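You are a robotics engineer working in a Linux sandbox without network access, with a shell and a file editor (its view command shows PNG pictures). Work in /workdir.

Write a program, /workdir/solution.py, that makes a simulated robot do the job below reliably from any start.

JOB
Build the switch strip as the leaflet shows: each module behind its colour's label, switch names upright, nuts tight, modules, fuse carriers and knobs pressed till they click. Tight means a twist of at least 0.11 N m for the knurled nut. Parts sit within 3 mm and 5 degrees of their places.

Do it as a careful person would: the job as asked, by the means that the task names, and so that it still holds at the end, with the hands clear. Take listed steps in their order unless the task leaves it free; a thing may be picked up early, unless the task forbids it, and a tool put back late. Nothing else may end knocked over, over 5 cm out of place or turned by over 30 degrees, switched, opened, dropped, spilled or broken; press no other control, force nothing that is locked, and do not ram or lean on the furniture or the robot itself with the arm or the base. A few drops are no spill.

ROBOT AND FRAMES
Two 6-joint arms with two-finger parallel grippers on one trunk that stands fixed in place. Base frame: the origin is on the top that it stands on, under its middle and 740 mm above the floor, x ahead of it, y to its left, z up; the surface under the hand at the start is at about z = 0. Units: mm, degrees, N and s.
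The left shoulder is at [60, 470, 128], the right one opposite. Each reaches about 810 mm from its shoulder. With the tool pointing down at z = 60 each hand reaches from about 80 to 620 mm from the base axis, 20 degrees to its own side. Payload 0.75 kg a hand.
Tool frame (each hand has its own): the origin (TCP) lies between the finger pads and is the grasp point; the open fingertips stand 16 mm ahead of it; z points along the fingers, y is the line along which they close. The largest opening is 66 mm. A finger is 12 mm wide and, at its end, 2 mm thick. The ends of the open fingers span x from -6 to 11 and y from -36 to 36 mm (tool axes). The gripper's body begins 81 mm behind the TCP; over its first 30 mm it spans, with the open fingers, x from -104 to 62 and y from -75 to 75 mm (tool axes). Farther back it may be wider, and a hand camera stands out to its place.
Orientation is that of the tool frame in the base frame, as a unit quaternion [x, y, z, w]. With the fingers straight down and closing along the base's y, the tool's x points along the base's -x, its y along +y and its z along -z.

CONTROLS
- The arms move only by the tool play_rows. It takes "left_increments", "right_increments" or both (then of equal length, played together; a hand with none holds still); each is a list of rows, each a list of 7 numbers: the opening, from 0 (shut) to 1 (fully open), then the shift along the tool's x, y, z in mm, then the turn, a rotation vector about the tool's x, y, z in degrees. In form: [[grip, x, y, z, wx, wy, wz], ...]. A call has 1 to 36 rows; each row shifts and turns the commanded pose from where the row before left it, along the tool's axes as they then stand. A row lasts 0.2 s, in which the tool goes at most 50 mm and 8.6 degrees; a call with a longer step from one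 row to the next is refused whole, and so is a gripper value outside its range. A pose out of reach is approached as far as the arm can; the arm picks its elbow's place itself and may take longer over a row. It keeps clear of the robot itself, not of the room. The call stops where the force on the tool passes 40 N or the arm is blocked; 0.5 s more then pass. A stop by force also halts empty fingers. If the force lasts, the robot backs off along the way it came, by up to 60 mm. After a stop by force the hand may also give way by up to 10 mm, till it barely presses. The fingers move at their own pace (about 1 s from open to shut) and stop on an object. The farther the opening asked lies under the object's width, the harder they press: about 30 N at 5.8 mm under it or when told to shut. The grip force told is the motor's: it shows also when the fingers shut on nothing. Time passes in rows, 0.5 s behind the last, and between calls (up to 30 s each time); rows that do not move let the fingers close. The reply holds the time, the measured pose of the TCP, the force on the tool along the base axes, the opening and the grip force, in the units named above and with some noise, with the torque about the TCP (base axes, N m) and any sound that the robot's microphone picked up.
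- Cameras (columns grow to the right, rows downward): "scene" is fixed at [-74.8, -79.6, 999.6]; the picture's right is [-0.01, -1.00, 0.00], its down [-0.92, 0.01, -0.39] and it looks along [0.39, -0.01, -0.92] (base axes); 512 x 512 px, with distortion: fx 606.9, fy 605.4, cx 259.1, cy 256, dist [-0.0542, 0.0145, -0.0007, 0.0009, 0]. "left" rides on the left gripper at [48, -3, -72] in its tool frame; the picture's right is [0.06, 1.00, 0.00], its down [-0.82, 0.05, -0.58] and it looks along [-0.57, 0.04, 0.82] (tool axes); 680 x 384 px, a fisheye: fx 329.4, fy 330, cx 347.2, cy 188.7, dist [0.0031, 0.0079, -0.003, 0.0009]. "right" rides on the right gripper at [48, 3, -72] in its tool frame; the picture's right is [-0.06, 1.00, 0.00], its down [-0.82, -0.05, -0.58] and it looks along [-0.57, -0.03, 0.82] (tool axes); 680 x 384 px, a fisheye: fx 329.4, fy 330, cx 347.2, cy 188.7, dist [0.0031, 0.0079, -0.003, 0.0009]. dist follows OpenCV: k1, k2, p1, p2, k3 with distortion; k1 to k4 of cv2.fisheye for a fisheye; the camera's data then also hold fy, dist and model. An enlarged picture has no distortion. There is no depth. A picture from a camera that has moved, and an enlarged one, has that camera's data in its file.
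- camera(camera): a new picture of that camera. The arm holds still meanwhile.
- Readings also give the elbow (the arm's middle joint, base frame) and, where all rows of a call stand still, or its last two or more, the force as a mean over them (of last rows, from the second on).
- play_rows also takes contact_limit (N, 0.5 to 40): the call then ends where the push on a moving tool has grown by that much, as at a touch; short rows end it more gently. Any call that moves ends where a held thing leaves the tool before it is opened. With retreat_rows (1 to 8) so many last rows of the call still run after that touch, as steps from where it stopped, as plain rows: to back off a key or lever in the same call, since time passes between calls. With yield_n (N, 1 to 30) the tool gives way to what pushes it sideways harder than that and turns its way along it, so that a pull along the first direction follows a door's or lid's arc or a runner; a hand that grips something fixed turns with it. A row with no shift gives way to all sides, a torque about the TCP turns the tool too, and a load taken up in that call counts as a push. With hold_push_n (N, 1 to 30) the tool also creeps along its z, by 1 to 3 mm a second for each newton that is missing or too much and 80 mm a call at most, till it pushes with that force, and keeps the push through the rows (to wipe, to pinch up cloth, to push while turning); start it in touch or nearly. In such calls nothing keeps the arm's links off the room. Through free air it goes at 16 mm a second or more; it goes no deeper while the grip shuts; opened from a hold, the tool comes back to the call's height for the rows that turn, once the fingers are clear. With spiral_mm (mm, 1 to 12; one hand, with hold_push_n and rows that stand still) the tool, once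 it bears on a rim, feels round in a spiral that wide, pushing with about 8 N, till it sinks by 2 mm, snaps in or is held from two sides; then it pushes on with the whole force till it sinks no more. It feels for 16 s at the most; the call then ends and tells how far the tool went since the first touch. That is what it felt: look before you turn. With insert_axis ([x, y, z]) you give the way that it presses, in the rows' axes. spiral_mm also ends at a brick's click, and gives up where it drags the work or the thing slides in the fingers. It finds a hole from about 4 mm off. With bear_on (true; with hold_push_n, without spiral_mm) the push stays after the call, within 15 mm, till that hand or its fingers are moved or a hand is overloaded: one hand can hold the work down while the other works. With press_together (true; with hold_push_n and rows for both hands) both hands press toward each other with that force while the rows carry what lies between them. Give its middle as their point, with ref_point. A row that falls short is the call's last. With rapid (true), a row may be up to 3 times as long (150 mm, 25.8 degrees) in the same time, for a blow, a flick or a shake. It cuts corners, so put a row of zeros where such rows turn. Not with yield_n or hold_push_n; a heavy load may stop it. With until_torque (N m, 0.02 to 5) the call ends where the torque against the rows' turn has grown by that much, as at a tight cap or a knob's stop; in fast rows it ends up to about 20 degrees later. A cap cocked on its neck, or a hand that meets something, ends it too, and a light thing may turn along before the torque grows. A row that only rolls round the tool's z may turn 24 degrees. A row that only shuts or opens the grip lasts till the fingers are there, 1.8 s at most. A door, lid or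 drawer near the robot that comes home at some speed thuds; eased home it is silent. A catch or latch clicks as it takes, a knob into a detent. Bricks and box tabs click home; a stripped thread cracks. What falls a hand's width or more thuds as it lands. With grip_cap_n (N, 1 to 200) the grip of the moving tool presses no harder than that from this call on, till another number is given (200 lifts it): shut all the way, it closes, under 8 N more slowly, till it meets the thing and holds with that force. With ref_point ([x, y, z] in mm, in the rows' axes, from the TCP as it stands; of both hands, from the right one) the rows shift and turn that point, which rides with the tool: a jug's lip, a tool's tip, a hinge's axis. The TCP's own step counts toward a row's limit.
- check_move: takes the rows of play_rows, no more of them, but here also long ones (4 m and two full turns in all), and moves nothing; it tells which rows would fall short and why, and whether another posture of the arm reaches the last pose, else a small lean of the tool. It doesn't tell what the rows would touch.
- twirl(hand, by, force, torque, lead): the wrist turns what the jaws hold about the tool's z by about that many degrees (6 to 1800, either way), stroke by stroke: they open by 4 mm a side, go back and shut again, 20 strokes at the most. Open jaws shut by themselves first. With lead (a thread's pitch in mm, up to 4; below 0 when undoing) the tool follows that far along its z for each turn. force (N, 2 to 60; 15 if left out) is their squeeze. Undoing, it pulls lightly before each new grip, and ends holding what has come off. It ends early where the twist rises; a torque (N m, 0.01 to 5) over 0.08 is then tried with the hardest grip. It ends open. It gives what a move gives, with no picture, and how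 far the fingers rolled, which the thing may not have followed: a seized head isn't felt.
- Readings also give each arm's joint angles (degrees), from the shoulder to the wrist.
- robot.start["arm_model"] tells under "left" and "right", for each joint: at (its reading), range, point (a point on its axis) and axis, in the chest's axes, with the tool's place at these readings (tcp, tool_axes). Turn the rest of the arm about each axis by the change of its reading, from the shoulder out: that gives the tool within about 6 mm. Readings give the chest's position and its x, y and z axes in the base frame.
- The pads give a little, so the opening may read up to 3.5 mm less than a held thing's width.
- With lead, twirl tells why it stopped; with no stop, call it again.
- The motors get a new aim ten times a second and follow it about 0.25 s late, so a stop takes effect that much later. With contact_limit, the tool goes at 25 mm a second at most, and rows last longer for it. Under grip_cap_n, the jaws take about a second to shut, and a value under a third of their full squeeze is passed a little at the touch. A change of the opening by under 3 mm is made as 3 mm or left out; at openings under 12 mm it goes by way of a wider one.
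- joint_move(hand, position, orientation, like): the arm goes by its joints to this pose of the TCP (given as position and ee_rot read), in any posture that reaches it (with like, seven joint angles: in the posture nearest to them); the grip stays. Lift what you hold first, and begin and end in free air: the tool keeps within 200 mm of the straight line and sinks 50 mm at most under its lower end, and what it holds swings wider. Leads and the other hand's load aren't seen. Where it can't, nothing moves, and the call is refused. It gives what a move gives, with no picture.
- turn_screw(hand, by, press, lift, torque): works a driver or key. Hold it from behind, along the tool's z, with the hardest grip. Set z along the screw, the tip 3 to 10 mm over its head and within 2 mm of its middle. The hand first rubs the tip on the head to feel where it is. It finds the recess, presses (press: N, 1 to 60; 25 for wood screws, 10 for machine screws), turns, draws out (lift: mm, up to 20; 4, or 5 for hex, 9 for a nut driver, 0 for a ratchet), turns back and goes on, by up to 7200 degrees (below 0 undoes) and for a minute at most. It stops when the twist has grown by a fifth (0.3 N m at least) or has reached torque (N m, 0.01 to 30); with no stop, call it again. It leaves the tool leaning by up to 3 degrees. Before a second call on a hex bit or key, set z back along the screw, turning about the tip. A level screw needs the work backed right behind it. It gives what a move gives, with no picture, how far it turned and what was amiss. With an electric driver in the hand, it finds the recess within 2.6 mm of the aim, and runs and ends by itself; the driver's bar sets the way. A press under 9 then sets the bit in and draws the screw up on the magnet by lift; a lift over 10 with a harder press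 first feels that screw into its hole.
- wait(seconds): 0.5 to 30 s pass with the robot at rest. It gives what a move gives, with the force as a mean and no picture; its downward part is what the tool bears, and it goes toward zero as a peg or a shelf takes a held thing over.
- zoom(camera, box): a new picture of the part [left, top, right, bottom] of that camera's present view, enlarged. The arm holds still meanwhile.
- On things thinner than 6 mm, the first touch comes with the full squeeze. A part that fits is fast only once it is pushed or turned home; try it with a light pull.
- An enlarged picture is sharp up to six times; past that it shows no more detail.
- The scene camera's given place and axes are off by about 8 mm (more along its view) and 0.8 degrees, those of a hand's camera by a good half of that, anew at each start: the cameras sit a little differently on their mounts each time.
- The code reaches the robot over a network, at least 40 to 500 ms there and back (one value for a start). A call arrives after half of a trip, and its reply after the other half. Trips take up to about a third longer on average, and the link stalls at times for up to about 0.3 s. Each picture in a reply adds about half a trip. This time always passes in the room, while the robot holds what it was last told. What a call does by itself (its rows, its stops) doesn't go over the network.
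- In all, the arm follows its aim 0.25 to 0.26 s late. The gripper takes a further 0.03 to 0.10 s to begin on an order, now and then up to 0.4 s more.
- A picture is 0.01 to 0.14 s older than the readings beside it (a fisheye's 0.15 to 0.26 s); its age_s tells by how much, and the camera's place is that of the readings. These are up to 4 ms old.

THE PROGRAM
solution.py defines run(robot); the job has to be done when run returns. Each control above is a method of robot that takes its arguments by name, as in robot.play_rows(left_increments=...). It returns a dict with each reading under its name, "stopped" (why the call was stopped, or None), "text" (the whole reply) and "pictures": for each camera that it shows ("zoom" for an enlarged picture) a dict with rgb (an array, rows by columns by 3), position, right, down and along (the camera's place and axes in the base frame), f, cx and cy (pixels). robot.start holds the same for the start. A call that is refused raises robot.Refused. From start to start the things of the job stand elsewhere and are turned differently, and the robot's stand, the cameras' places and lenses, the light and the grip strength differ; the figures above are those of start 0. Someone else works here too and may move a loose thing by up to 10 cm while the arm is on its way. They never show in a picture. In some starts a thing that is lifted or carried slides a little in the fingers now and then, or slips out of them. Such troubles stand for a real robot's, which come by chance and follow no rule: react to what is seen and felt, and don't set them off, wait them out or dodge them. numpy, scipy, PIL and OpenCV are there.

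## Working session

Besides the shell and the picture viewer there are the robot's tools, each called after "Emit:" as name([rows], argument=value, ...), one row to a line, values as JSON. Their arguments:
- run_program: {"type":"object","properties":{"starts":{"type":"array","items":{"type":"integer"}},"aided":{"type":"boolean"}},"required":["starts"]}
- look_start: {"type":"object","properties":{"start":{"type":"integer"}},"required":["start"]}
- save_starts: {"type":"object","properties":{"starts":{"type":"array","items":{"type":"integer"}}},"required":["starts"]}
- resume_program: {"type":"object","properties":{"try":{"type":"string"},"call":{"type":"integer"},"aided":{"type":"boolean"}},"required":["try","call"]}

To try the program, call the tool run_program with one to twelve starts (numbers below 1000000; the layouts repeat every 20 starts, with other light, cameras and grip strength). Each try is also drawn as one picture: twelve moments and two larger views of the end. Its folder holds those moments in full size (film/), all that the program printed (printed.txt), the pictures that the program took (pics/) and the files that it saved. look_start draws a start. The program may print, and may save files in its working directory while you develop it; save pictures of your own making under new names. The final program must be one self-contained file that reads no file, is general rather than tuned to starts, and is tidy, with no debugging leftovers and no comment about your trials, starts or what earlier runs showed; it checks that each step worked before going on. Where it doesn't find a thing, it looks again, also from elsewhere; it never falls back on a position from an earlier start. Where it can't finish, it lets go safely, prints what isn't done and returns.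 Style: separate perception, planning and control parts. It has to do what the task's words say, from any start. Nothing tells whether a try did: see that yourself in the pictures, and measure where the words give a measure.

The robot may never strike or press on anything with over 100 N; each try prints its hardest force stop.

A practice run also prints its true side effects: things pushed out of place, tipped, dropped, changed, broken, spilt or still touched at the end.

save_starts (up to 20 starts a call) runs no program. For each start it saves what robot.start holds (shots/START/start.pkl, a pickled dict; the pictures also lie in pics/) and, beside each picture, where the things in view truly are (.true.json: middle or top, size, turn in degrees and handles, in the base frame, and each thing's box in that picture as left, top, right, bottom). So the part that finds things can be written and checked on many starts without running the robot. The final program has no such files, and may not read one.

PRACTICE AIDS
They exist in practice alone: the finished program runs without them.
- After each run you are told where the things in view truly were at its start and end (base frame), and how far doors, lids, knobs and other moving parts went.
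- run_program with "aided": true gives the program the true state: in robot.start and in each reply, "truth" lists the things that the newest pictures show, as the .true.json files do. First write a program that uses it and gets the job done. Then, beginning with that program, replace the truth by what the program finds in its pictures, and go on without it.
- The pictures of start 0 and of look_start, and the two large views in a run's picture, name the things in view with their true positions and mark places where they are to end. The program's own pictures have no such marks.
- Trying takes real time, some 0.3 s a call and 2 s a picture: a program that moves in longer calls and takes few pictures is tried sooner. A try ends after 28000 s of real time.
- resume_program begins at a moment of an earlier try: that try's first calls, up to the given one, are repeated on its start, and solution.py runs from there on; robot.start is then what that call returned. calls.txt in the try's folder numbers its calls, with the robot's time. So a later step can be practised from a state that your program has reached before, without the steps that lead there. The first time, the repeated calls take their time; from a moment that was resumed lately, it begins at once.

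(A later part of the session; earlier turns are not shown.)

Emit:
run_program(starts=[276,277,278,279,280,281,282,283,284,285,286,287], aided=false)

```text
start 276: the program ran to its end; ended at 2395 s after 1000 calls; force stops 0; side effects: none; picture: runs/075_start276/film.png
truly, at the start (base frame, mm): brass fascia middle [405.0, 43.0, 7.0], turned -79.0 degrees; red switch module middle [341.0, -256.0, 20.0], turned -126.0 degrees; yellow switch module middle [294.0, 214.0, 20.0], turned -102.0 degrees; blue switch module middle [118.0, 120.0, 12.0], turned -95.0 degrees; green switch module middle [113.0, 5.0, 20.0], turned -103.0 degrees; white pilot lamp middle [238.0, -420.0, 12.0], turned -100.0 degrees; orange fuse holder middle [210.0, 100.0, 12.0], turned 164.0 degrees; brown fuse holder middle [136.0, -352.0, 12.0], turned 62.0 degrees; black dimmer module middle [277.0, -272.0, 30.0], turned -113.0 degrees; teal dimmer module middle [355.0, 239.0, 30.0], turned -82.0 degrees; orange fuse carrier middle [61.0, -150.0, 6.0], turned 105.0 degrees; brown fuse carrier middle [189.0, -194.0, 6.0], turned -49.0 degrees; knurled nut middle [221.0, 44.0, 5.0], turned -77.0 degrees; knurled nut middle [208.0, -49.0, 5.0], turned -161.0 degrees; dimmer knob middle [239.0, -99.0, 9.0], turned -105.0 degrees; dimmer knob middle [134.0, -115.0, 9.0], turned 93.0 degrees
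truly, at the end (base frame, mm): brass fascia middle [300.0, -50.0, 37.0], turned 90.0 degrees; red switch module middle [300.0, 34.0, 28.0], turned -90.0 degrees; yellow switch module middle [300.0, 6.0, 28.0], turned -90.0 degrees; blue switch module middle [300.0, -106.0, 28.0], turned -90.0 degrees; green switch module middle [300.0, -134.0, 28.0], turned -90.0 degrees; white pilot lamp middle [300.0, -50.0, 28.0], turned -90.0 degrees; orange fuse holder middle [300.0, -22.0, 26.0], turned 90.0 degrees; brown fuse holder middle [300.0, -78.0, 26.0], turned 90.0 degrees; black dimmer module middle [300.0, 80.0, 38.0], turned -90.0 degrees; teal dimmer module middle [300.0, -180.0, 38.0], turned -90.0 degrees; orange fuse carrier middle [300.0, -22.0, 42.0], turned -91.0 degrees; brown fuse carrier middle [300.0, -78.0, 42.0], turned -89.0 degrees; knurled nut middle [300.0, -180.0, 49.0], turned 132.0 degrees; knurled nut middle [300.0, 80.0, 49.0], turned 175.0 degrees; dimmer knob middle [300.0, -180.0, 66.0], turned 163.0 degrees; dimmer knob middle [300.0, 80.0, 66.0], turned 94.0 degrees
brown fuse holder at +28 mm: stopped in row 6 (right hand): the held thing left the tool; the commanded pose is now the measured one
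The switch strip is built.

start 277: the program ran to its end; ended at 2344 s after 896 calls; force stops 0; side effects: none; picture: runs/075_start277/film.png
truly, at the start (base frame, mm): brass fascia middle [377.0, 59.0, 7.0], turned -91.0 degrees; red switch module middle [212.0, -161.0, 12.0], turned 132.0 degrees; yellow switch module middle [340.0, 284.0, 12.0], turned -38.0 degrees; blue switch module middle [224.0, 327.0, 20.0], turned -123.0 degrees; green switch module middle [87.0, 105.0, 12.0], turned 27.0 degrees; white pilot lamp middle [279.0, -247.0, 12.0], turned 134.0 degrees; orange fuse holder middle [196.0, 218.0, 12.0], turned -22.0 degrees; brown fuse holder middle [94.0, -323.0, 12.0], turned -111.0 degrees; black dimmer module middle [78.0, -223.0, 30.0], turned -92.0 degrees; teal dimmer module middle [344.0, 368.0, 30.0], turned -54.0 degrees; orange fuse carrier middle [350.0, -156.0, 14.0], turned -106.0 degrees; brown fuse carrier middle [223.0, -55.0, 6.0], turned 135.0 degrees; knurled nut middle [145.0, 81.0, 5.0], turned -76.0 degrees; knurled nut middle [201.0, 123.0, 5.0], turned -105.0 degrees; dimmer knob middle [207.0, 8.0, 9.0], turned 74.0 degrees; dimmer knob middle [151.0, 33.0, 9.0], turned -68.0 degrees
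truly, at the end (base frame, mm): brass fascia middle [300.0, 50.0, 37.0], turned -90.0 degrees; red switch module middle [300.0, 134.0, 28.0], turned -90.0 degrees; yellow switch module middle [300.0, 106.0, 28.0], turned -90.0 degrees; blue switch module middle [300.0, -6.0, 28.0], turned -90.0 degrees; green switch module middle [300.0, -34.0, 28.0], turned -90.0 degrees; white pilot lamp middle [300.0, 50.0, 28.0], turned -90.0 degrees; orange fuse holder middle [300.0, 78.0, 26.0], turned 90.0 degrees; brown fuse holder middle [300.0, 22.0, 26.0], turned -90.0 degrees; teal dimmer module middle [300.0, -80.0, 38.0], turned 90.0 degrees; orange fuse carrier middle [300.0, 78.0, 42.0], turned -90.0 degrees; brown fuse carrier middle [300.0, 22.0, 42.0], turned -90.0 degrees; knurled nut middle [300.0, -80.0, 48.0], turned -29.0 degrees; knurled nut middle [300.0, 180.0, 48.0], turned 19.0 degrees; dimmer knob middle [300.0, 180.0, 66.0], turned -163.0 degrees; dimmer knob middle [300.0, -80.0, 66.0], turned 96.0 degrees
The switch strip is built.

start 278: the program ran to its end; ended at 2276 s after 868 calls; force stops 0; side effects: none; picture: runs/075_start278/film.png
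truly, at the start (base frame, mm): brass fascia middle [443.0, 32.0, 7.0], turned 93.0 degrees; red switch module middle [410.0, -403.0, 20.0], turned -55.0 degrees; yellow switch module middle [333.0, 61.0, 20.0], turned -97.0 degrees; blue switch module middle [209.0, 92.0, 20.0], turned -99.0 degrees; green switch module middle [254.0, 16.0, 12.0], turned -158.0 degrees; white pilot lamp middle [495.0, -493.0, 12.0], turned -159.0 degrees; orange fuse holder middle [73.0, -82.0, 12.0], turned 152.0 degrees; brown fuse holder middle [503.0, -400.0, 12.0], turned -81.0 degrees; black dimmer module middle [273.0, -406.0, 30.0], turned -76.0 degrees; teal dimmer module middle [326.0, 172.0, 12.0], turned 66.0 degrees; orange fuse carrier middle [343.0, -382.0, 6.0], turned -83.0 degrees; brown fuse carrier middle [239.0, -263.0, 14.0], turned -81.0 degrees; knurled nut middle [225.0, -96.0, 5.0], turned -92.0 degrees; knurled nut middle [310.0, -84.0, 5.0], turned -98.0 degrees; dimmer knob middle [290.0, -185.0, 9.0], turned -118.0 degrees; dimmer knob middle [237.0, -205.0, 9.0], turned 67.0 degrees
truly, at the end (base frame, mm): brass fascia middle [350.0, -150.0, 37.0], turned 90.0 degrees; red switch module middle [350.0, -66.0, 28.0], turned -90.0 degrees; yellow switch module middle [350.0, -94.0, 28.0], turned -90.0 degrees; blue switch module middle [350.0, -206.0, 28.0], turned -90.0 degrees; green switch module middle [350.0, -234.0, 28.0], turned -91.0 degrees; white pilot lamp middle [350.0, -150.0, 28.0], turned 90.0 degrees; orange fuse holder middle [350.0, -122.0, 26.0], turned 90.0 degrees; brown fuse holder middle [350.0, -178.0, 26.0], turned 90.0 degrees; teal dimmer module middle [350.0, -280.0, 38.0], turned 89.0 degrees; orange fuse carrier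 middle [350.0, -122.0, 42.0], turned -91.0 degrees; brown fuse carrier middle [350.0, -178.0, 42.0], turned -89.0 degrees; knurled nut middle [350.0, -20.0, 49.0], turned 27.0 degrees; knurled nut middle [350.0, -280.0, 48.0], turned 3.0 degrees; dimmer knob middle [350.0, -20.0, 66.0], turned -115.0 degrees; dimmer knob middle [350.0, -280.0, 66.0], turned -113.0 degrees
The switch strip is built.

start 279: the program ran to its end; ended at 2217 s after 884 calls; force stops 0; side effects: none; picture: runs/075_start279/film.png
truly, at the start (base frame, mm): brass fascia middle [449.0, -168.0, 7.0], turned -75.0 degrees; red switch module middle [300.0, -403.0, 12.0], turned -107.0 degrees; yellow switch module middle [243.0, 109.0, 20.0], turned -99.0 degrees; blue switch module middle [313.0, 188.0, 20.0], turned -123.0 degrees; green switch module middle [219.0, -65.0, 20.0], turned -58.0 degrees; white pilot lamp middle [398.0, -422.0, 12.0], turned -173.0 degrees; orange fuse holder middle [502.0, 221.0, 12.0], turned -45.0 degrees; brown fuse holder middle [317.0, -272.0, 12.0], turned 177.0 degrees; black dimmer module middle [193.0, -355.0, 12.0], turned 136.0 degrees; teal dimmer module middle [420.0, 127.0, 30.0], turned -79.0 degrees; orange fuse carrier middle [221.0, -248.0, 14.0], turned -78.0 degrees; brown fuse carrier middle [288.0, -200.0, 14.0], turned -88.0 degrees; knurled nut middle [273.0, 25.0, 5.0], turned -73.0 degrees; knurled nut middle [282.0, -53.0, 5.0], turned -117.0 degrees; dimmer knob middle [287.0, -130.0, 9.0], turned -171.0 degrees; dimmer knob middle [173.0, -158.0, 9.0], turned 34.0 degrees
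truly, at the end (base frame, mm): brass fascia middle [350.0, -100.0, 37.0], turned 90.0 degrees; red switch module middle [350.0, -16.0, 28.0], turned -90.0 degrees; yellow switch module middle [350.0, -44.0, 28.0], turned -90.0 degrees; blue switch module middle [350.0, -156.0, 28.0], turned -90.0 degrees; green switch module middle [350.0, -184.0, 28.0], turned -90.0 degrees; white pilot lamp middle [350.0, -100.0, 28.0], turned -91.0 degrees; orange fuse holder middle [350.0, -72.0, 26.0], turned 90.0 degrees; brown fuse holder middle [350.0, -128.0, 26.0], turned -90.0 degrees; teal dimmer module middle [350.0, -230.0, 38.0], turned 89.0 degrees; orange fuse carrier middle [350.0, -72.0, 42.0], turned -90.0 degrees; brown fuse carrier middle [350.0, -128.0, 41.0], turned -90.0 degrees; knurled nut middle [350.0, -230.0, 48.0], turned 135.0 degrees; knurled nut middle [350.0, 30.0, 49.0], turned -149.0 degrees; dimmer knob middle [350.0, 30.0, 66.0], turned 135.0 degrees; dimmer knob middle [350.0, -230.0, 66.0], turned -12.0 degrees
The switch strip is built.

start 280: the program ran to its end; ended at 2159 s after 873 calls; force stops 0; side effects: none; picture: runs/075_start280/film.png
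truly, at the start (base frame, mm): brass fascia middle [446.0, -132.0, 7.0], turned -89.0 degrees; red switch module middle [432.0, -339.0, 20.0], turned -100.0 degrees; yellow switch module middle [363.0, 101.0, 20.0], turned -115.0 degrees; blue switch module middle [139.0, 102.0, 20.0], turned -93.0 degrees; green switch module middle [254.0, 78.0, 20.0], turned -85.0 degrees; white pilot lamp middle [327.0, -411.0, 12.0], turned 113.0 degrees; orange fuse holder middle [284.0, 201.0, 12.0], turned 50.0 degrees; brown fuse holder middle [206.0, -229.0, 12.0], turned -44.0 degrees; black dimmer module middle [138.0, -285.0, 30.0], turned -119.0 degrees; teal dimmer module middle [415.0, 177.0, 12.0], turned -7.0 degrees; orange fuse carrier middle [311.0, -299.0, 14.0], turned -55.0 degrees; brown fuse carrier middle [298.0, -228.0, 14.0], turned -125.0 degrees; knurled nut middle [287.0, -6.0, 5.0], turned -113.0 degrees; knurled nut middle [293.0, -75.0, 5.0], turned -108.0 degrees; dimmer knob middle [292.0, -156.0, 9.0], turned -111.0 degrees; dimmer knob middle [231.0, 2.0, 9.0], turned -82.0 degrees
truly, at the end (base frame, mm): brass fascia middle [350.0, -100.0, 37.0], turned -90.0 degrees; red switch module middle [350.0, -16.0, 28.0], turned -90.0 degrees; yellow switch module middle [350.0, -44.0, 28.0], turned -90.0 degrees; blue switch module middle [350.0, -156.0, 28.0], turned -91.0 degrees; green switch module middle [350.0, -184.0, 28.0], turned -90.0 degrees; white pilot lamp middle [350.0, -100.0, 28.0], turned 90.0 degrees; orange fuse holder middle [350.0, -72.0, 26.0], turned -90.0 degrees; brown fuse holder middle [350.0, -128.0, 26.0], turned -90.0 degrees; teal dimmer module middle [350.0, -230.0, 38.0], turned -90.0 degrees; orange fuse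 carrier middle [350.0, -72.0, 41.0], turned -89.0 degrees; brown fuse carrier middle [350.0, -128.0, 42.0], turned -90.0 degrees; knurled nut middle [350.0, 30.0, 48.0], turned -38.0 degrees; knurled nut middle [350.0, -230.0, 48.0], turned -51.0 degrees; dimmer knob middle [350.0, -230.0, 66.0], turned 32.0 degrees; dimmer knob middle [350.0, 30.0, 66.0], turned -93.0 degrees
teal dimmer at +130 mm: stopped in row 5 (left hand): the held thing left the tool; the commanded pose is now the measured one
The switch strip is built.

start 281: the program ran to its end; ended at 2505 s after 941 calls; force stops 0; side effects: none; picture: runs/075_start281/film.png
truly, at the start (base frame, mm): brass fascia middle [454.0, -6.0, 7.0], turned 88.0 degrees; red switch module middle [443.0, -294.0, 12.0], turned -180.0 degrees; yellow switch module middle [344.0, 149.0, 20.0], turned -112.0 degrees; blue switch module middle [160.0, 182.0, 20.0], turned -109.0 degrees; green switch module middle [284.0, 61.0, 12.0], turned -41.0 degrees; white pilot lamp middle [200.0, -383.0, 12.0], turned -92.0 degrees; orange fuse holder middle [103.0, -179.0, 12.0], turned -99.0 degrees; brown fuse holder middle [318.0, -395.0, 12.0], turned -57.0 degrees; black dimmer module middle [259.0, -317.0, 30.0], turned -101.0 degrees; teal dimmer module middle [268.0, 133.0, 30.0], turned -122.0 degrees; orange fuse carrier middle [324.0, -304.0, 14.0], turned -77.0 degrees; brown fuse carrier middle [190.0, -163.0, 6.0], turned 62.0 degrees; knurled nut middle [257.0, -11.0, 5.0], turned 112.0 degrees; knurled nut middle [272.0, -76.0, 5.0], turned -92.0 degrees; dimmer knob middle [281.0, -143.0, 9.0], turned -66.0 degrees; dimmer knob middle [195.0, -27.0, 9.0], turned -61.0 degrees
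truly, at the end (base frame, mm): brass fascia middle [350.0, -100.0, 37.0], turned -90.0 degrees; red switch module middle [350.0, -16.0, 28.0], turned -90.0 degrees; yellow switch module middle [350.0, -44.0, 28.0], turned -90.0 degrees; blue switch module middle [350.0, -156.0, 28.0], turned -90.0 degrees; green switch module middle [350.0, -184.0, 28.0], turned -90.0 degrees; white pilot lamp middle [350.0, -100.0, 28.0], turned -89.0 degrees; orange fuse holder middle [350.0, -72.0, 26.0], turned -90.0 degrees; brown fuse holder middle [350.0, -128.0, 26.0], turned 90.0 degrees; black dimmer module middle [350.0, 30.0, 38.0], turned 90.0 degrees; teal dimmer module middle [350.0, -230.0, 38.0], turned -90.0 degrees; orange fuse carrier middle [350.0, -72.0, 42.0], turned -90.0 degrees; brown fuse carrier middle [350.0, -128.0, 42.0], turned -90.0 degrees; knurled nut middle [350.0, 30.0, 48.0], turned 155.0 degrees; knurled nut middle [350.0, -230.0, 48.0], turned -120.0 degrees; dimmer knob middle [350.0, -230.0, 66.0], turned -171.0 degrees; dimmer knob middle [350.0, 30.0, 66.0], turned 76.0 degrees
The switch strip is built.

start 282: the program ran to its end; ended at 2286 s after 996 calls; force stops 0; side effects: none; picture: runs/075_start282/film.png
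truly, at the start (base frame, mm): brass fascia middle [437.0, -6.0, 7.0], turned -99.0 degrees; red switch module middle [389.0, -298.0, 20.0], turned -127.0 degrees; yellow switch module middle [302.0, 136.0, 12.0], turned -5.0 degrees; blue switch module middle [170.0, 167.0, 20.0], turned -59.0 degrees; green switch module middle [231.0, 34.0, 20.0], turned -73.0 degrees; white pilot lamp middle [373.0, -407.0, 12.0], turned 165.0 degrees; orange fuse holder middle [144.0, 94.0, 12.0], turned 67.0 degrees; brown fuse holder middle [155.0, -78.0, 12.0], turned 82.0 degrees; black dimmer module middle [199.0, -350.0, 12.0], turned -41.0 degrees; teal dimmer module middle [432.0, 220.0, 30.0], turned -67.0 degrees; orange fuse carrier middle [309.0, -152.0, 14.0], turned -116.0 degrees; brown fuse carrier middle [233.0, -211.0, 14.0], turned -83.0 degrees; knurled nut middle [300.0, 12.0, 5.0], turned -83.0 degrees; knurled nut middle [296.0, -51.0, 5.0], turned -99.0 degrees; dimmer knob middle [237.0, -144.0, 9.0], turned 79.0 degrees; dimmer knob middle [231.0, -90.0, 9.0], turned -78.0 degrees
truly, at the end (base frame, mm): brass fascia middle [350.0, -101.0, 37.0], turned 90.0 degrees; red switch module middle [350.0, -16.0, 28.0], turned -90.0 degrees; yellow switch module middle [350.0, -44.0, 28.0], turned -90.0 degrees; blue switch module middle [350.0, -156.0, 28.0], turned -90.0 degrees; green switch module middle [350.0, -184.0, 29.0], turned -90.0 degrees; white pilot lamp middle [350.0, -100.0, 28.0], turned -90.0 degrees; orange fuse holder middle [350.0, -72.0, 26.0], turned 90.0 degrees; brown fuse holder middle [350.0, -128.0, 26.0], turned -90.0 degrees; teal dimmer module middle [350.0, -230.0, 38.0], turned 90.0 degrees; orange fuse carrier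 middle [350.0, -72.0, 41.0], turned -90.0 degrees; brown fuse carrier middle [350.0, -128.0, 41.0], turned -89.0 degrees; knurled nut middle [350.0, -230.0, 48.0], turned -95.0 degrees; knurled nut middle [350.0, 30.0, 49.0], turned -114.0 degrees; dimmer knob middle [350.0, 30.0, 66.0], turned -54.0 degrees; dimmer knob middle [350.0, -230.0, 66.0], turned -109.0 degrees
blue switch at +56 mm: it is no longer where it was
brass knob at -130 mm: stopped in row 5 (left hand): the held thing left the tool; the commanded pose is now the measured one
The switch strip is built.

start 283: the program ran to its end; ended at 2113 s after 918 calls; force stops 0; side effects: none; picture: runs/075_start283/film.png
truly, at the start (base frame, mm): brass fascia middle [472.0, 59.0, 7.0], turned -99.0 degrees; red switch module middle [345.0, -424.0, 20.0], turned -94.0 degrees; yellow switch module middle [371.0, 145.0, 12.0], turned 76.0 degrees; blue switch module middle [289.0, 233.0, 20.0], turned -84.0 degrees; green switch module middle [281.0, 61.0, 12.0], turned 165.0 degrees; white pilot lamp middle [352.0, -533.0, 12.0], turned -105.0 degrees; orange fuse holder middle [284.0, -35.0, 12.0], turned -2.0 degrees; brown fuse holder middle [457.0, -449.0, 12.0], turned 97.0 degrees; black dimmer module middle [228.0, -331.0, 30.0], turned -94.0 degrees; teal dimmer module middle [254.0, 134.0, 30.0], turned -94.0 degrees; orange fuse carrier middle [144.0, -147.0, 6.0], turned -36.0 degrees; brown fuse carrier middle [227.0, -150.0, 14.0], turned -56.0 degrees; knurled nut middle [226.0, -40.0, 5.0], turned -87.0 degrees; knurled nut middle [293.0, -113.0, 5.0], turned -108.0 degrees; dimmer knob middle [304.0, -172.0, 9.0], turned -80.0 degrees; dimmer knob middle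 [195.0, -88.0, 9.0], turned -69.0 degrees
truly, at the end (base frame, mm): brass fascia middle [350.0, -100.0, 37.0], turned -90.0 degrees; red switch module middle [350.0, -16.0, 28.0], turned -90.0 degrees; yellow switch module middle [350.0, -44.0, 28.0], turned -90.0 degrees; blue switch module middle [350.0, -156.0, 28.0], turned -90.0 degrees; green switch module middle [350.0, -184.0, 28.0], turned -90.0 degrees; white pilot lamp middle [350.0, -100.0, 28.0], turned 91.0 degrees; orange fuse holder middle [350.0, -72.0, 26.0], turned 90.0 degrees; brown fuse holder middle [350.0, -128.0, 26.0], turned 90.0 degrees; black dimmer module middle [350.0, 30.0, 38.0], turned 90.0 degrees; teal dimmer module middle [350.0, -230.0, 38.0], turned 89.0 degrees; orange fuse carrier middle [350.0, -72.0, 42.0], turned -90.0 degrees; brown fuse carrier middle [350.0, -128.0, 41.0], turned -90.0 degrees; knurled nut middle [350.0, 30.0, 48.0], turned 24.0 degrees; knurled nut middle [350.0, -230.0, 48.0], turned 10.0 degrees; dimmer knob middle [350.0, -230.0, 66.0], turned 112.0 degrees; dimmer knob middle [350.0, 30.0, 66.0], turned -41.0 degrees
The switch strip is built.

start 284: the program ran to its end; ended at 2121 s after 901 calls; force stops 0; side effects: none; picture: runs/075_start284/film.png
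truly, at the start (base frame, mm): brass fascia middle [368.0, -152.0, 7.0], turned -90.0 degrees; red switch module middle [328.0, -453.0, 20.0], turned -116.0 degrees; yellow switch module middle [290.0, 80.0, 20.0], turned -52.0 degrees; blue switch module middle [211.0, 111.0, 20.0], turned -99.0 degrees; green switch module middle [188.0, 9.0, 20.0], turned -102.0 degrees; white pilot lamp middle [81.0, -310.0, 12.0], turned 49.0 degrees; orange fuse holder middle [353.0, 266.0, 12.0], turned 87.0 degrees; brown fuse holder middle [221.0, -425.0, 12.0], turned 9.0 degrees; black dimmer module middle [338.0, -372.0, 30.0], turned -115.0 degrees; teal dimmer module middle [389.0, 163.0, 30.0], turned -74.0 degrees; orange fuse carrier middle [215.0, -335.0, 14.0], turned -66.0 degrees; brown fuse carrier middle [113.0, -154.0, 6.0], turned 82.0 degrees; knurled nut middle [230.0, -44.0, 5.0], turned -68.0 degrees; knurled nut middle [201.0, -196.0, 5.0], turned -97.0 degrees; dimmer knob middle [253.0, -192.0, 9.0], turned -138.0 degrees; dimmer knob middle [163.0, -106.0, 9.0], turned 128.0 degrees
truly, at the end (base frame, mm): brass fascia middle [300.0, -150.0, 37.0], turned -90.0 degrees; red switch module middle [300.0, -66.0, 28.0], turned -90.0 degrees; yellow switch module middle [300.0, -94.0, 28.0], turned -90.0 degrees; blue switch module middle [300.0, -206.0, 28.0], turned -90.0 degrees; green switch module middle [300.0, -234.0, 28.0], turned -90.0 degrees; white pilot lamp middle [300.0, -150.0, 28.0], turned 90.0 degrees; orange fuse holder middle [300.0, -122.0, 26.0], turned -90.0 degrees; brown fuse holder middle [300.0, -178.0, 26.0], turned -90.0 degrees; black dimmer module middle [300.0, -20.0, 38.0], turned -90.0 degrees; teal dimmer module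 middle [300.0, -280.0, 38.0], turned -90.0 degrees; orange fuse carrier middle [300.0, -122.0, 42.0], turned -91.0 degrees; brown fuse carrier middle [300.0, -178.0, 42.0], turned -91.0 degrees; knurled nut middle [300.0, -20.0, 48.0], turned 144.0 degrees; knurled nut middle [300.0, -280.0, 48.0], turned -101.0 degrees; dimmer knob middle [300.0, -280.0, 66.0], turned -67.0 degrees; dimmer knob middle [300.0, -20.0, 66.0], turned -55.0 degrees
orange fuse holder at -28 mm: it is no longer where it was
The switch strip is built.

start 285: the program ran to its end; ended at 2477 s after 976 calls; force stops 0; side effects: none; picture: runs/075_start285/film.png
truly, at the start (base frame, mm): brass fascia middle [375.0, -146.0, 7.0], turned -96.0 degrees; red switch module middle [291.0, -409.0, 20.0], turned -98.0 degrees; yellow switch module middle [281.0, 106.0, 12.0], turned -5.0 degrees; blue switch module middle [200.0, 170.0, 20.0], turned -65.0 degrees; green switch module middle [109.0, -86.0, 12.0], turned -21.0 degrees; white pilot lamp middle [387.0, -426.0, 12.0], turned -121.0 degrees; orange fuse holder middle [96.0, 56.0, 12.0], turned 57.0 degrees; brown fuse holder middle [144.0, -253.0, 12.0], turned 78.0 degrees; black dimmer module middle [218.0, -480.0, 12.0], turned 132.0 degrees; teal dimmer module middle [283.0, 187.0, 12.0], turned 143.0 degrees; orange fuse carrier middle [121.0, -198.0, 6.0], turned 96.0 degrees; brown fuse carrier middle [259.0, -254.0, 14.0], turned -65.0 degrees; knurled nut middle [160.0, -145.0, 5.0], turned -114.0 degrees; knurled nut middle [219.0, -99.0, 5.0], turned -78.0 degrees; dimmer knob middle [257.0, -201.0, 9.0], turned -97.0 degrees; dimmer knob middle [181.0, -36.0, 9.0], turned -113.0 degrees
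truly, at the end (base frame, mm): brass fascia middle [300.0, -150.0, 37.0], turned -90.0 degrees; red switch module middle [300.0, -66.0, 28.0], turned -90.0 degrees; yellow switch module middle [300.0, -94.0, 28.0], turned -90.0 degrees; blue switch module middle [300.0, -206.0, 28.0], turned -91.0 degrees; green switch module middle [300.0, -234.0, 29.0], turned -89.0 degrees; white pilot lamp middle [300.0, -150.0, 28.0], turned 90.0 degrees; orange fuse holder middle [300.0, -122.0, 26.0], turned -90.0 degrees; brown fuse holder middle [300.0, -178.0, 26.0], turned -90.0 degrees; teal dimmer module middle [300.0, -280.0, 38.0], turned -90.0 degrees; orange fuse carrier middle [300.0, -122.0, 42.0], turned -90.0 degrees; brown fuse carrier middle [300.0, -178.0, 42.0], turned -90.0 degrees; knurled nut middle [300.0, -20.0, 48.0], turned -87.0 degrees; knurled nut middle [300.0, -280.0, 48.0], turned -51.0 degrees; dimmer knob middle [300.0, -280.0, 66.0], turned 23.0 degrees; dimmer knob middle [300.0, -20.0, 66.0], turned 96.0 degrees
The switch strip is built.

start 286: the program ran to its end; ended at 1835 s after 829 calls; force stops 0; side effects: none; picture: runs/075_start286/film.png
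truly, at the start (base frame, mm): brass fascia middle [419.0, -285.0, 7.0], turned 96.0 degrees; red switch module middle [249.0, -363.0, 20.0], turned -118.0 degrees; yellow switch module middle [276.0, 205.0, 20.0], turned -100.0 degrees; blue switch module middle [333.0, 294.0, 20.0], turned -99.0 degrees; green switch module middle [184.0, 144.0, 12.0], turned 162.0 degrees; white pilot lamp middle [116.0, -85.0, 12.0], turned 58.0 degrees; orange fuse holder middle [74.0, 105.0, 12.0], turned 135.0 degrees; brown fuse holder middle [318.0, -300.0, 12.0], turned -89.0 degrees; black dimmer module middle [146.0, -278.0, 30.0], turned -57.0 degrees; teal dimmer module middle [390.0, 135.0, 30.0], turned -124.0 degrees; orange fuse carrier middle [226.0, -260.0, 14.0], turned -91.0 degrees; brown fuse carrier middle [179.0, -101.0, 14.0], turned -124.0 degrees; knurled nut middle [237.0, 18.0, 5.0], turned -92.0 degrees; knurled nut middle [185.0, -34.0, 5.0], turned -57.0 degrees; dimmer knob middle [223.0, -110.0, 9.0], turned -92.0 degrees; dimmer knob middle [177.0, 50.0, 9.0], turned -87.0 degrees
truly, at the end (base frame, mm): brass fascia middle [300.0, -51.0, 37.0], turned -90.0 degrees; red switch module middle [300.0, 34.0, 28.0], turned -90.0 degrees; yellow switch module middle [300.0, 6.0, 28.0], turned -90.0 degrees; blue switch module middle [300.0, -106.0, 28.0], turned -89.0 degrees; green switch module middle [300.0, -134.0, 29.0], turned -90.0 degrees; white pilot lamp middle [300.0, -50.0, 28.0], turned 90.0 degrees; orange fuse holder middle [300.0, -22.0, 26.0], turned 90.0 degrees; brown fuse holder middle [300.0, -78.0, 26.0], turned -89.0 degrees; black dimmer module middle [300.0, 80.0, 38.0], turned -90.0 degrees; teal dimmer module middle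 [300.0, -180.0, 38.0], turned -90.0 degrees; orange fuse carrier middle [300.0, -22.0, 42.0], turned -90.0 degrees; brown fuse carrier middle [300.0, -78.0, 41.0], turned -90.0 degrees; knurled nut middle [300.0, 80.0, 49.0], turned 106.0 degrees; knurled nut middle [300.0, -180.0, 48.0], turned 151.0 degrees; dimmer knob middle [300.0, -180.0, 66.0], turned 12.0 degrees; dimmer knob middle [300.0, 80.0, 66.0], turned -179.0 degrees
The switch strip is built.

start 287: the program ran to its end; ended at 2070 s after 842 calls; force stops 0; side effects: none; picture: runs/075_start287/film.png
truly, at the start (base frame, mm): brass fascia middle [404.0, 88.0, 7.0], turned -89.0 degrees; red switch module middle [381.0, -456.0, 20.0], turned -61.0 degrees; yellow switch module middle [310.0, 87.0, 20.0], turned -99.0 degrees; blue switch module middle [176.0, 77.0, 20.0], turned -127.0 degrees; green switch module middle [152.0, -65.0, 20.0], turned -87.0 degrees; white pilot lamp middle [309.0, -484.0, 12.0], turned 97.0 degrees; orange fuse holder middle [246.0, 85.0, 12.0], turned 127.0 degrees; brown fuse holder middle [431.0, -217.0, 12.0], turned -141.0 degrees; black dimmer module middle [147.0, -329.0, 30.0], turned -114.0 degrees; teal dimmer module middle [307.0, 164.0, 12.0], turned -22.0 degrees; orange fuse carrier middle [162.0, -251.0, 6.0], turned 83.0 degrees; brown fuse carrier middle [252.0, -244.0, 14.0], turned -116.0 degrees; knurled nut middle [194.0, -174.0, 5.0], turned -102.0 degrees; knurled nut middle [212.0, -92.0, 5.0], turned -100.0 degrees; dimmer knob middle [254.0, -194.0, 9.0], turned -117.0 degrees; dimmer knob middle [155.0, -120.0, 9.0], turned -115.0 degrees
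truly, at the end (base frame, mm): brass fascia middle [300.0, -150.0, 37.0], turned -90.0 degrees; red switch module middle [300.0, -66.0, 28.0], turned -90.0 degrees; yellow switch module middle [300.0, -94.0, 29.0], turned -90.0 degrees; blue switch module middle [300.0, -206.0, 29.0], turned -90.0 degrees; green switch module middle [300.0, -234.0, 28.0], turned -89.0 degrees; white pilot lamp middle [300.0, -150.0, 28.0], turned -90.0 degrees; orange fuse holder middle [300.0, -122.0, 26.0], turned 90.0 degrees; brown fuse holder middle [300.0, -178.0, 26.0], turned 90.0 degrees; teal dimmer module middle [300.0, -280.0, 38.0], turned -90.0 degrees; orange fuse carrier middle [300.0, -122.0, 42.0], turned -90.0 degrees; brown fuse carrier middle [300.0, -178.0, 42.0], turned 90.0 degrees; knurled nut middle [300.0, -280.0, 48.0], turned -176.0 degrees; knurled nut middle [300.0, -20.0, 48.0], turned -130.0 degrees; dimmer knob middle [300.0, -20.0, 66.0], turned -164.0 degrees; dimmer knob middle [300.0, -280.0, 66.0], turned -133.0 degrees
The switch strip is built.
```

```bash
cd /workdir && cmp solution.py tmp/solution_075.py && echo same && wc -l solution.py && python3 -m tmp.lf3 075; ls runs | tail -14; ls runs/075_start287
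```

```text
same
2485 solution.py
075/276:0.2  075/277:0.0  075/278:0.3  075/279:0.2  075/280:0.3  075/281:0.3  075/282:0.4  075/283:0.1  075/284:0.4  075/285:0.2  075/286:0.4  075/287:0.2
073_start271
074_start271
075_start276
075_start277
075_start278
075_start279
075_start280
075_start281
075_start282
075_start283
075_start284
075_start285
075_start286
075_start287
calls.txt
film
film.png
pics
printed.txt
solution.py
```

```bash
cd /workdir && cat runs/075_start287/printed.txt; grep -n "rating_side" -r src | head; wc -l src/*.py
```

```text
The switch strip is built.
src/c_perception.py:354:def rating_side(view, seen):
src/c_perception.py:388:        side = rating_side(view, match.seen)
   201 src/a_geometry.py
   172 src/b_kit.py
   715 src/c_perception.py
   151 src/d_arm.py
    67 src/dev.py
   424 src/e_plan.py
   685 src/f_control.py
   158 src/g_job.py
  2573 total
```

View /workdir/runs/075_start287/film.png

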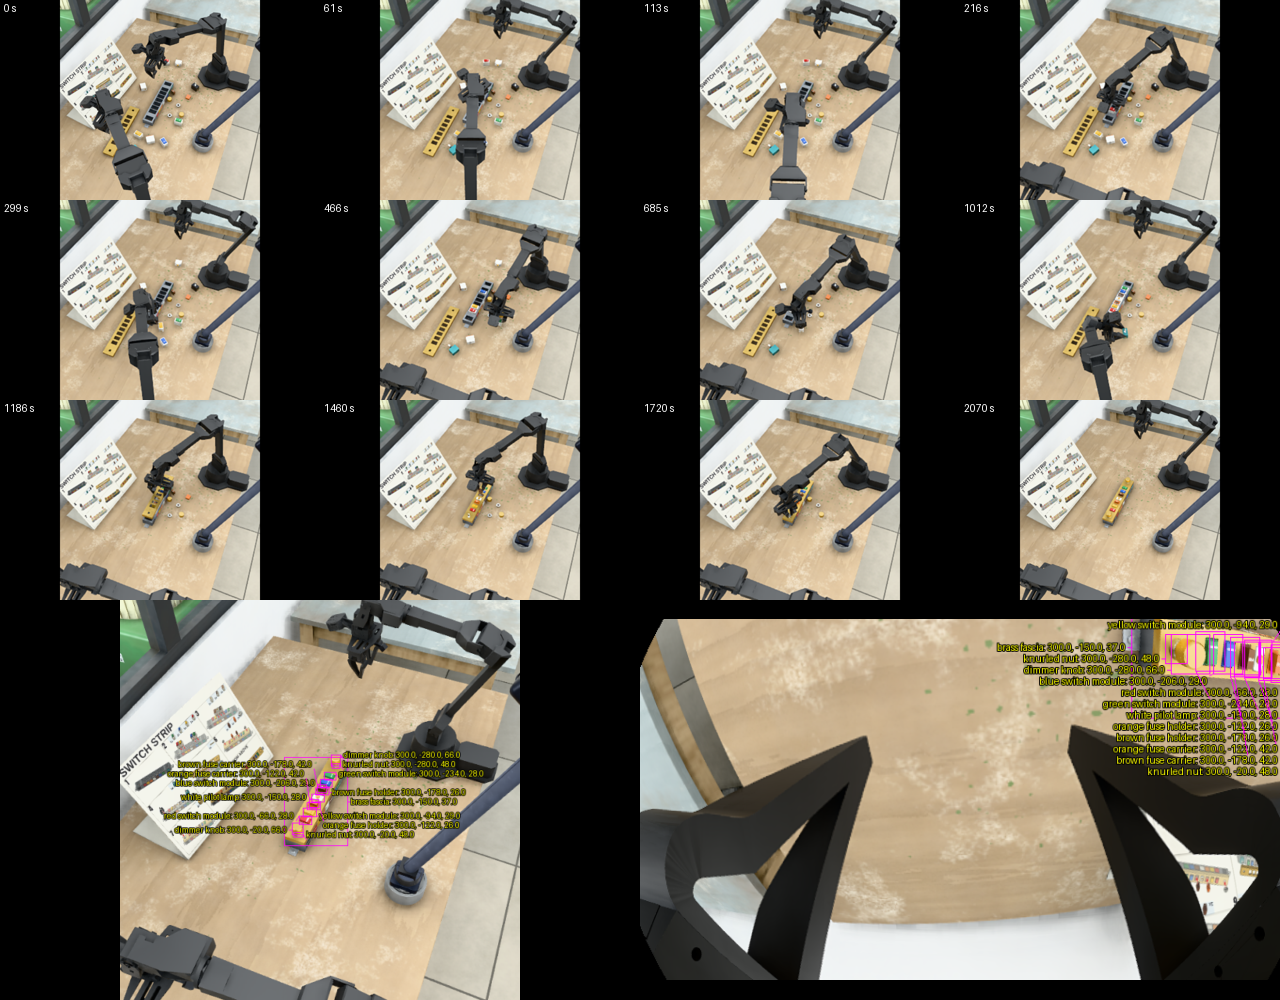

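```bash
cd /workdir && sed -n 300,420p src/c_perception.py; cat src/g_job.py
```

```text
def colour_misfit(samples, name):
    """The mean misfit of some samples, drawn toward a middling one if they are few."""
    return (colour_misfits(samples, name).sum() + 2.5) / (len(samples) + 1)


@dataclass(eq=False)
class Reading:
    """One way to read a thing in a picture."""
    kind: Kind
    pose: np.ndarray
    support: float = 1.0
    scores: dict = field(default_factory=dict)    # for each colour: how well the picture bears this reading out
    perched: bool = False                         # whether it may lie on or against something

    @property
    def middle(self):
        return self.kind.middle(self.pose)

    @property
    def solid(self):
        return self.kind.hull.placed(self.pose)

    @property
    def score(self):
        return max(self.scores.values())

    @property
    def credible(self):
        return self.support > 0.45 and self.score > 25


def lettering(view, seen, xs, ys, z):
    """A patch of a part's top as seen from straight above."""
    xs, ys = np.meshgrid(xs, ys)
    return view.sample(view.image, view.pixels(apply(seen, np.stack([xs, ys, np.full_like(xs, z)], -1))))


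def name_side(view, seen):
    """Above 0 if the name on a switch's rocker lies on its -y half."""
    def strokes(side):
        patch = lettering(view, seen, np.arange(-5.2, 5.3, 0.4), side * np.arange(4, 10.6, 0.5), 39.2)
        return np.abs(patch[:, 2:] - patch[:, :-2]).mean() + np.abs(patch[2:] - patch[:-2]).mean() + 0.3
    return np.log(strokes(-1) / strokes(1))


def is_rated(view, seen, z):
    """Between -1 and 1: whether the end of a carrier at height z bears its rating in white."""
    patch = lettering(view, seen, np.arange(-3.6, 3.7, 0.15), np.arange(-3, 3.01, 0.15), z)
    ground, white = np.percentile(patch.min(2), (25, 95))
    return np.clip(((white - ground) / (np.percentile(patch.max(2), 25) + 1) - 0.25) / 0.15, -1, 1)


def rating_side(view, seen):
    """Above 0 if a carrier's rating reads upright.

    A rating ends in an A, which leaves the upper right corner of the lettering emptier than the lower left.
    """
    xs, ys = np.arange(-4.8, 4.81, 0.15), np.arange(-3, 3.01, 0.15)
    patch = lettering(view, seen, xs, ys, 27.4).min(2)
    ground, white = np.percentile(patch, (35, 95))
    ink = np.clip((patch - ground) / (white - ground + 1) - 0.4, 0, None) + 1e-9
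    spans = [np.interp((0.02, 0.98), profile.cumsum() / profile.sum(), axis)
             for profile, axis in ((ink.sum(0), xs), (ink.sum(1), ys))]
    u, v = np.meshgrid(*((axis - span.mean()) for axis, span in zip((xs, ys), spans)))
    corners = [np.exp(-((side * u - np.ptp(spans[0]) / 2) ** 2 / 0.6 + (side * v - np.ptp(spans[1]) / 3) ** 2 / 1.0))
               for side in (-1, 1)]
    return np.log(((ink * corners[0]).sum() + 1) / ((ink * corners[1]).sum() + 1))


def read_thing(view, kind, guess, reaches):
    """Fits a kind to the picture, starting from a pose at rest, and weighs its edges, colours and lettering."""
    spread = (AT_REST @ np.abs(guess[:3, :3])).ravel()
    match = view.fit(kind.shape, inverse(view.camera) @ guess, spread, reaches)
    if kind is KNOB and upright(guess) and 0.2 < match.support < 0.9:
        # Its chamfer shows two rings close together, and one side may have caught the wrong one.
        jolts = pose(position=rings((1.2, 0), sides=6))
        match = max(match, *(view.fit(kind.shape, match.seen @ jolt, spread, (3, 2, 2)) for jolt in jolts),
                    key=lambda one: one.support)
    paint, casing = (view.colours(kind.shape, match.seen, probes) for probes in (kind.paint, kind.casing))
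    place, merit, side = view.camera @ match.seen, match.merit * kind.shape.spacing, 1
    if kind is CARRIER:
        for end, way in ((27.4, 1), (0, -1)):
            sight = inverse(match.seen)[:3, 3] - end * Z
            if way * sight[2] > 0.25 * norm(sight):
                rated = is_rated(view, match.seen, end)
                merit += 10 * max(rated, 0) + 30 * (way * rated - 1)
        side = rating_side(view, match.seen)
    elif kind is SWITCH and upright(place):
        side = name_side(view, match.seen)
    elif place[2, 2] < -0.9:
        # Parts seldom stand on their heads, and a knob looks much the same either way up.
        merit -= 25
    elif kind is NUT and abs(inverse(match.seen)[2, 3]) < 0.15 * norm(match.seen[:3, 3]):
        # Seen edge on, a whole ring falls on one line, which any straight edge bears out.
        merit -= 20
    scores = {}
    for colour in kind.colours:
        own = colour_misfit(paint, colour)
        body = colour_misfit(casing, "white") if len(kind.casing) else own
        scores[colour] = merit + 8 * (3 - own) + 8 * (3 - body)
    return Reading(kind, place if side > 0 else place @ HALF_TURN, match.support, scores)


def find_things(view):
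    """The things that a picture shows on the table, each as its readings, the best one first."""
    peaks = [(score, outline, place) for outline in OUTLINES for score, place in outline.peaks(view)]
    back, candidates = inverse(view.camera), []
    for _, outline, place in sorted(peaks, key=lambda peak: (0.2 - peak[0]) * peak[1].girth ** 0.5):
        middle = apply(place, Z * outline.height / 2)
        if any(found[0].support > 0.7 and found[0].score > 1.2 * outline.girth
               and norm(found[0].middle - middle) < max(found[0].kind.size) / 2 for found in candidates):
            continue
        if view.shows(apply(back @ place, outline.rim)).mean() < 0.7 or not view.shows(apply(back, middle[None])):
            continue
        reach = int(np.clip(2.5 * view.focal / apply(back, middle)[2], 4, 12))
        readings = []
        for kind, rest in outline.rests:
            readings.append(read_thing(view, kind, place @ rest, (reach, reach // 2 + 1, 3, 2)))
            if readings[0].support < 0.25:
# ======================================================================================================
# The job
# ======================================================================================================

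class Job:
    """Fills the seats in the leaflet's order. One that keeps giving trouble waits for the rest of its step."""

    TRIES, ROUNDS = 3, 3

    def __init__(self, robot):
        self.world = World()
        self.traffic = Traffic(robot, self.world)
        self.lookout = Lookout(self.world, self.traffic)
        self.fitter = Fitter(self.world, self.traffic)
        self.steps = []
        self.last_seen = {}     # for each seat: where its part was last known to be
        self.fitting = {}       # for each seat: the move by which its part was brought to it
        self.shunned = []       # moves that have just failed

    def find(self, seat):
        """The thing for a seat, as a close look shows it."""
        world = self.world
        while (thing := world.thing_for(seat)) and not thing.checked:
            self.last_seen[seat] = thing.middle
            self.lookout.inspect(thing)
        if thing is None:
            log('search', seat)
            self.lookout.search(seat, self.last_seen.get(seat, world.strip[:3, 3]))
            thing = world.thing_for(seat)
        if thing is None:
            raise Interrupted("it is nowhere to be seen")
        reading = thing.read_as(seat)
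        thing.readings.sort(key=lambda one: one is not reading)
        return thing

    def plan(self, seat, thing):
        """The next move with a thing, or None. Neighbours that seem to be in its way get a close look first."""
        world = self.world
        while thing in world.things:
            scene = self.traffic.arms, Terrain(world, thing), seat.kind, thing.readings[0].pose
            move = plan_move(*scene, world.strip @ seat.place, self.shunned)
            if move is None and len(self.shunned) <= self.TRIES:
                move = plan_rescue(*scene, self.shunned)
            doubtful = [other for other in world.things
                        if not other.checked and norm(other.middle - thing.middle) < (70 if move else 150)]
            if not doubtful:
                return move
            self.lookout.inspect(doubtful[0])
        raise Interrupted("it is no longer where it was")

    def fill(self, seat):
        """Brings a part into its seat, by way of the table if it has to be stood up, turned or passed on."""
        for _ in range(7):
            thing = self.find(seat)
            move = self.plan(seat, thing)
            thing.checked = False
            self.last_seen[seat] = thing.middle
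            if move is None:
                self.shunned.clear()
                self.fitter.shove(thing)
                continue
            say(f'== {seat} {"fit" if move.is_final else "stage"} {move.cost:.1f}', move.arm, thing.middle, move.target[:3, 3], 'pitch %.0f' % (np.arccos(np.clip(-(move.source @ move.grasp.tool)[2, 2], -1, 1)) / DEG))
            self.shunned.append(move)
            self.fitter.take(move, thing, seat.colour)
            if move.is_final:
                self.fitting[seat], self.last_seen[seat] = move, move.target[:3, 3]
                self.fitter.fit(move, seat)
            else:
                self.fitter.put_down(move.arm, move.target)
            self.shunned.clear()
            if seat.filled:
                return
        raise Interrupted("it does not come to stand as it should")

    def take_stock(self, seat):
        """Sees whether a seat's part is in it, and takes out one that sits too high."""
        move, place = self.fitting[seat], self.lookout.look_into(seat)
        seat.height = None if place is None else max(offset(move.target, place)[2], 0)
        if seat.filled and seat.height > seat.lodged + 1.5:
            self.fitter.take_out(move, seat)

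    def fasten(self, seat):
        """Presses a part till it clicks, tightens a nut, or sees that the fascia lies flat."""
        if seat.kind is FASCIA:
            self.take_stock(seat)
            if not seat.filled:
                raise Interrupted("it does not lie flat")
        elif seat.kind is NUT:
            if not self.fitter.tighten(seat):
                raise Interrupted("it does not come tight")
        elif not self.fitter.press_home(self.fitting[seat], seat):
            # Only the right part, the right way up, clicks: this one needs another look.
            self.fitter.take_out(self.fitting[seat], seat)
            raise Interrupted("it does not click")
        seat.fast, seat.height = True, 0.0

    def complete(self, seat):
        if seat in self.fitting:
            self.take_stock(seat)
        if not seat.filled:
            self.fill(seat)
        self.fasten(seat)

    def recover(self):
        for arm in list(self.traffic.out):
            for _ in range(4):
                with contextlib.suppress(Interrupted):
                    self.fitter.recover(arm)
                    break

    def attempt(self, seat):
        for arm in self.traffic.arms:
            arm.sounds = ""
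        try:
            self.complete(seat)
        except Interrupted as reason:
            print(f"{seat}: {reason}")
            log('!!!!', seat, reason)
            self.recover()

    def survey(self):
        for _ in range(3):
            try:
                return self.lookout.open_up()
            except Interrupted as reason:
                print(f"survey: {reason}")
                self.recover()
        return []

    def build(self):
        self.steps = self.survey()
        for step in self.steps[:LAST_STEP]:
            for seat in step * self.ROUNDS:
                for _ in range(self.TRIES):
                    if not seat.fast:
                        checkpoint(self)
                        self.attempt(seat)
            if not all(seat.fast for seat in step):
                break
        checkpoint(self)

    def finish(self):
        """Puts down what is still held, parks both arms with open hands and tells what is left to do."""
        self.recover()
        for arm in self.traffic.arms:
            with contextlib.suppress(Interrupted):
                self.traffic.park(arm)
        left = [str(seat) for step in self.steps for seat in step if not seat.fast] if self.steps else ["everything"]
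        print("Not done: " + ", ".join(left) if left else "The switch strip is built.")


def run(robot):
    job = Job(robot)
    restore(job)
    try:
        job.build()
    finally:
        job.finish()
```

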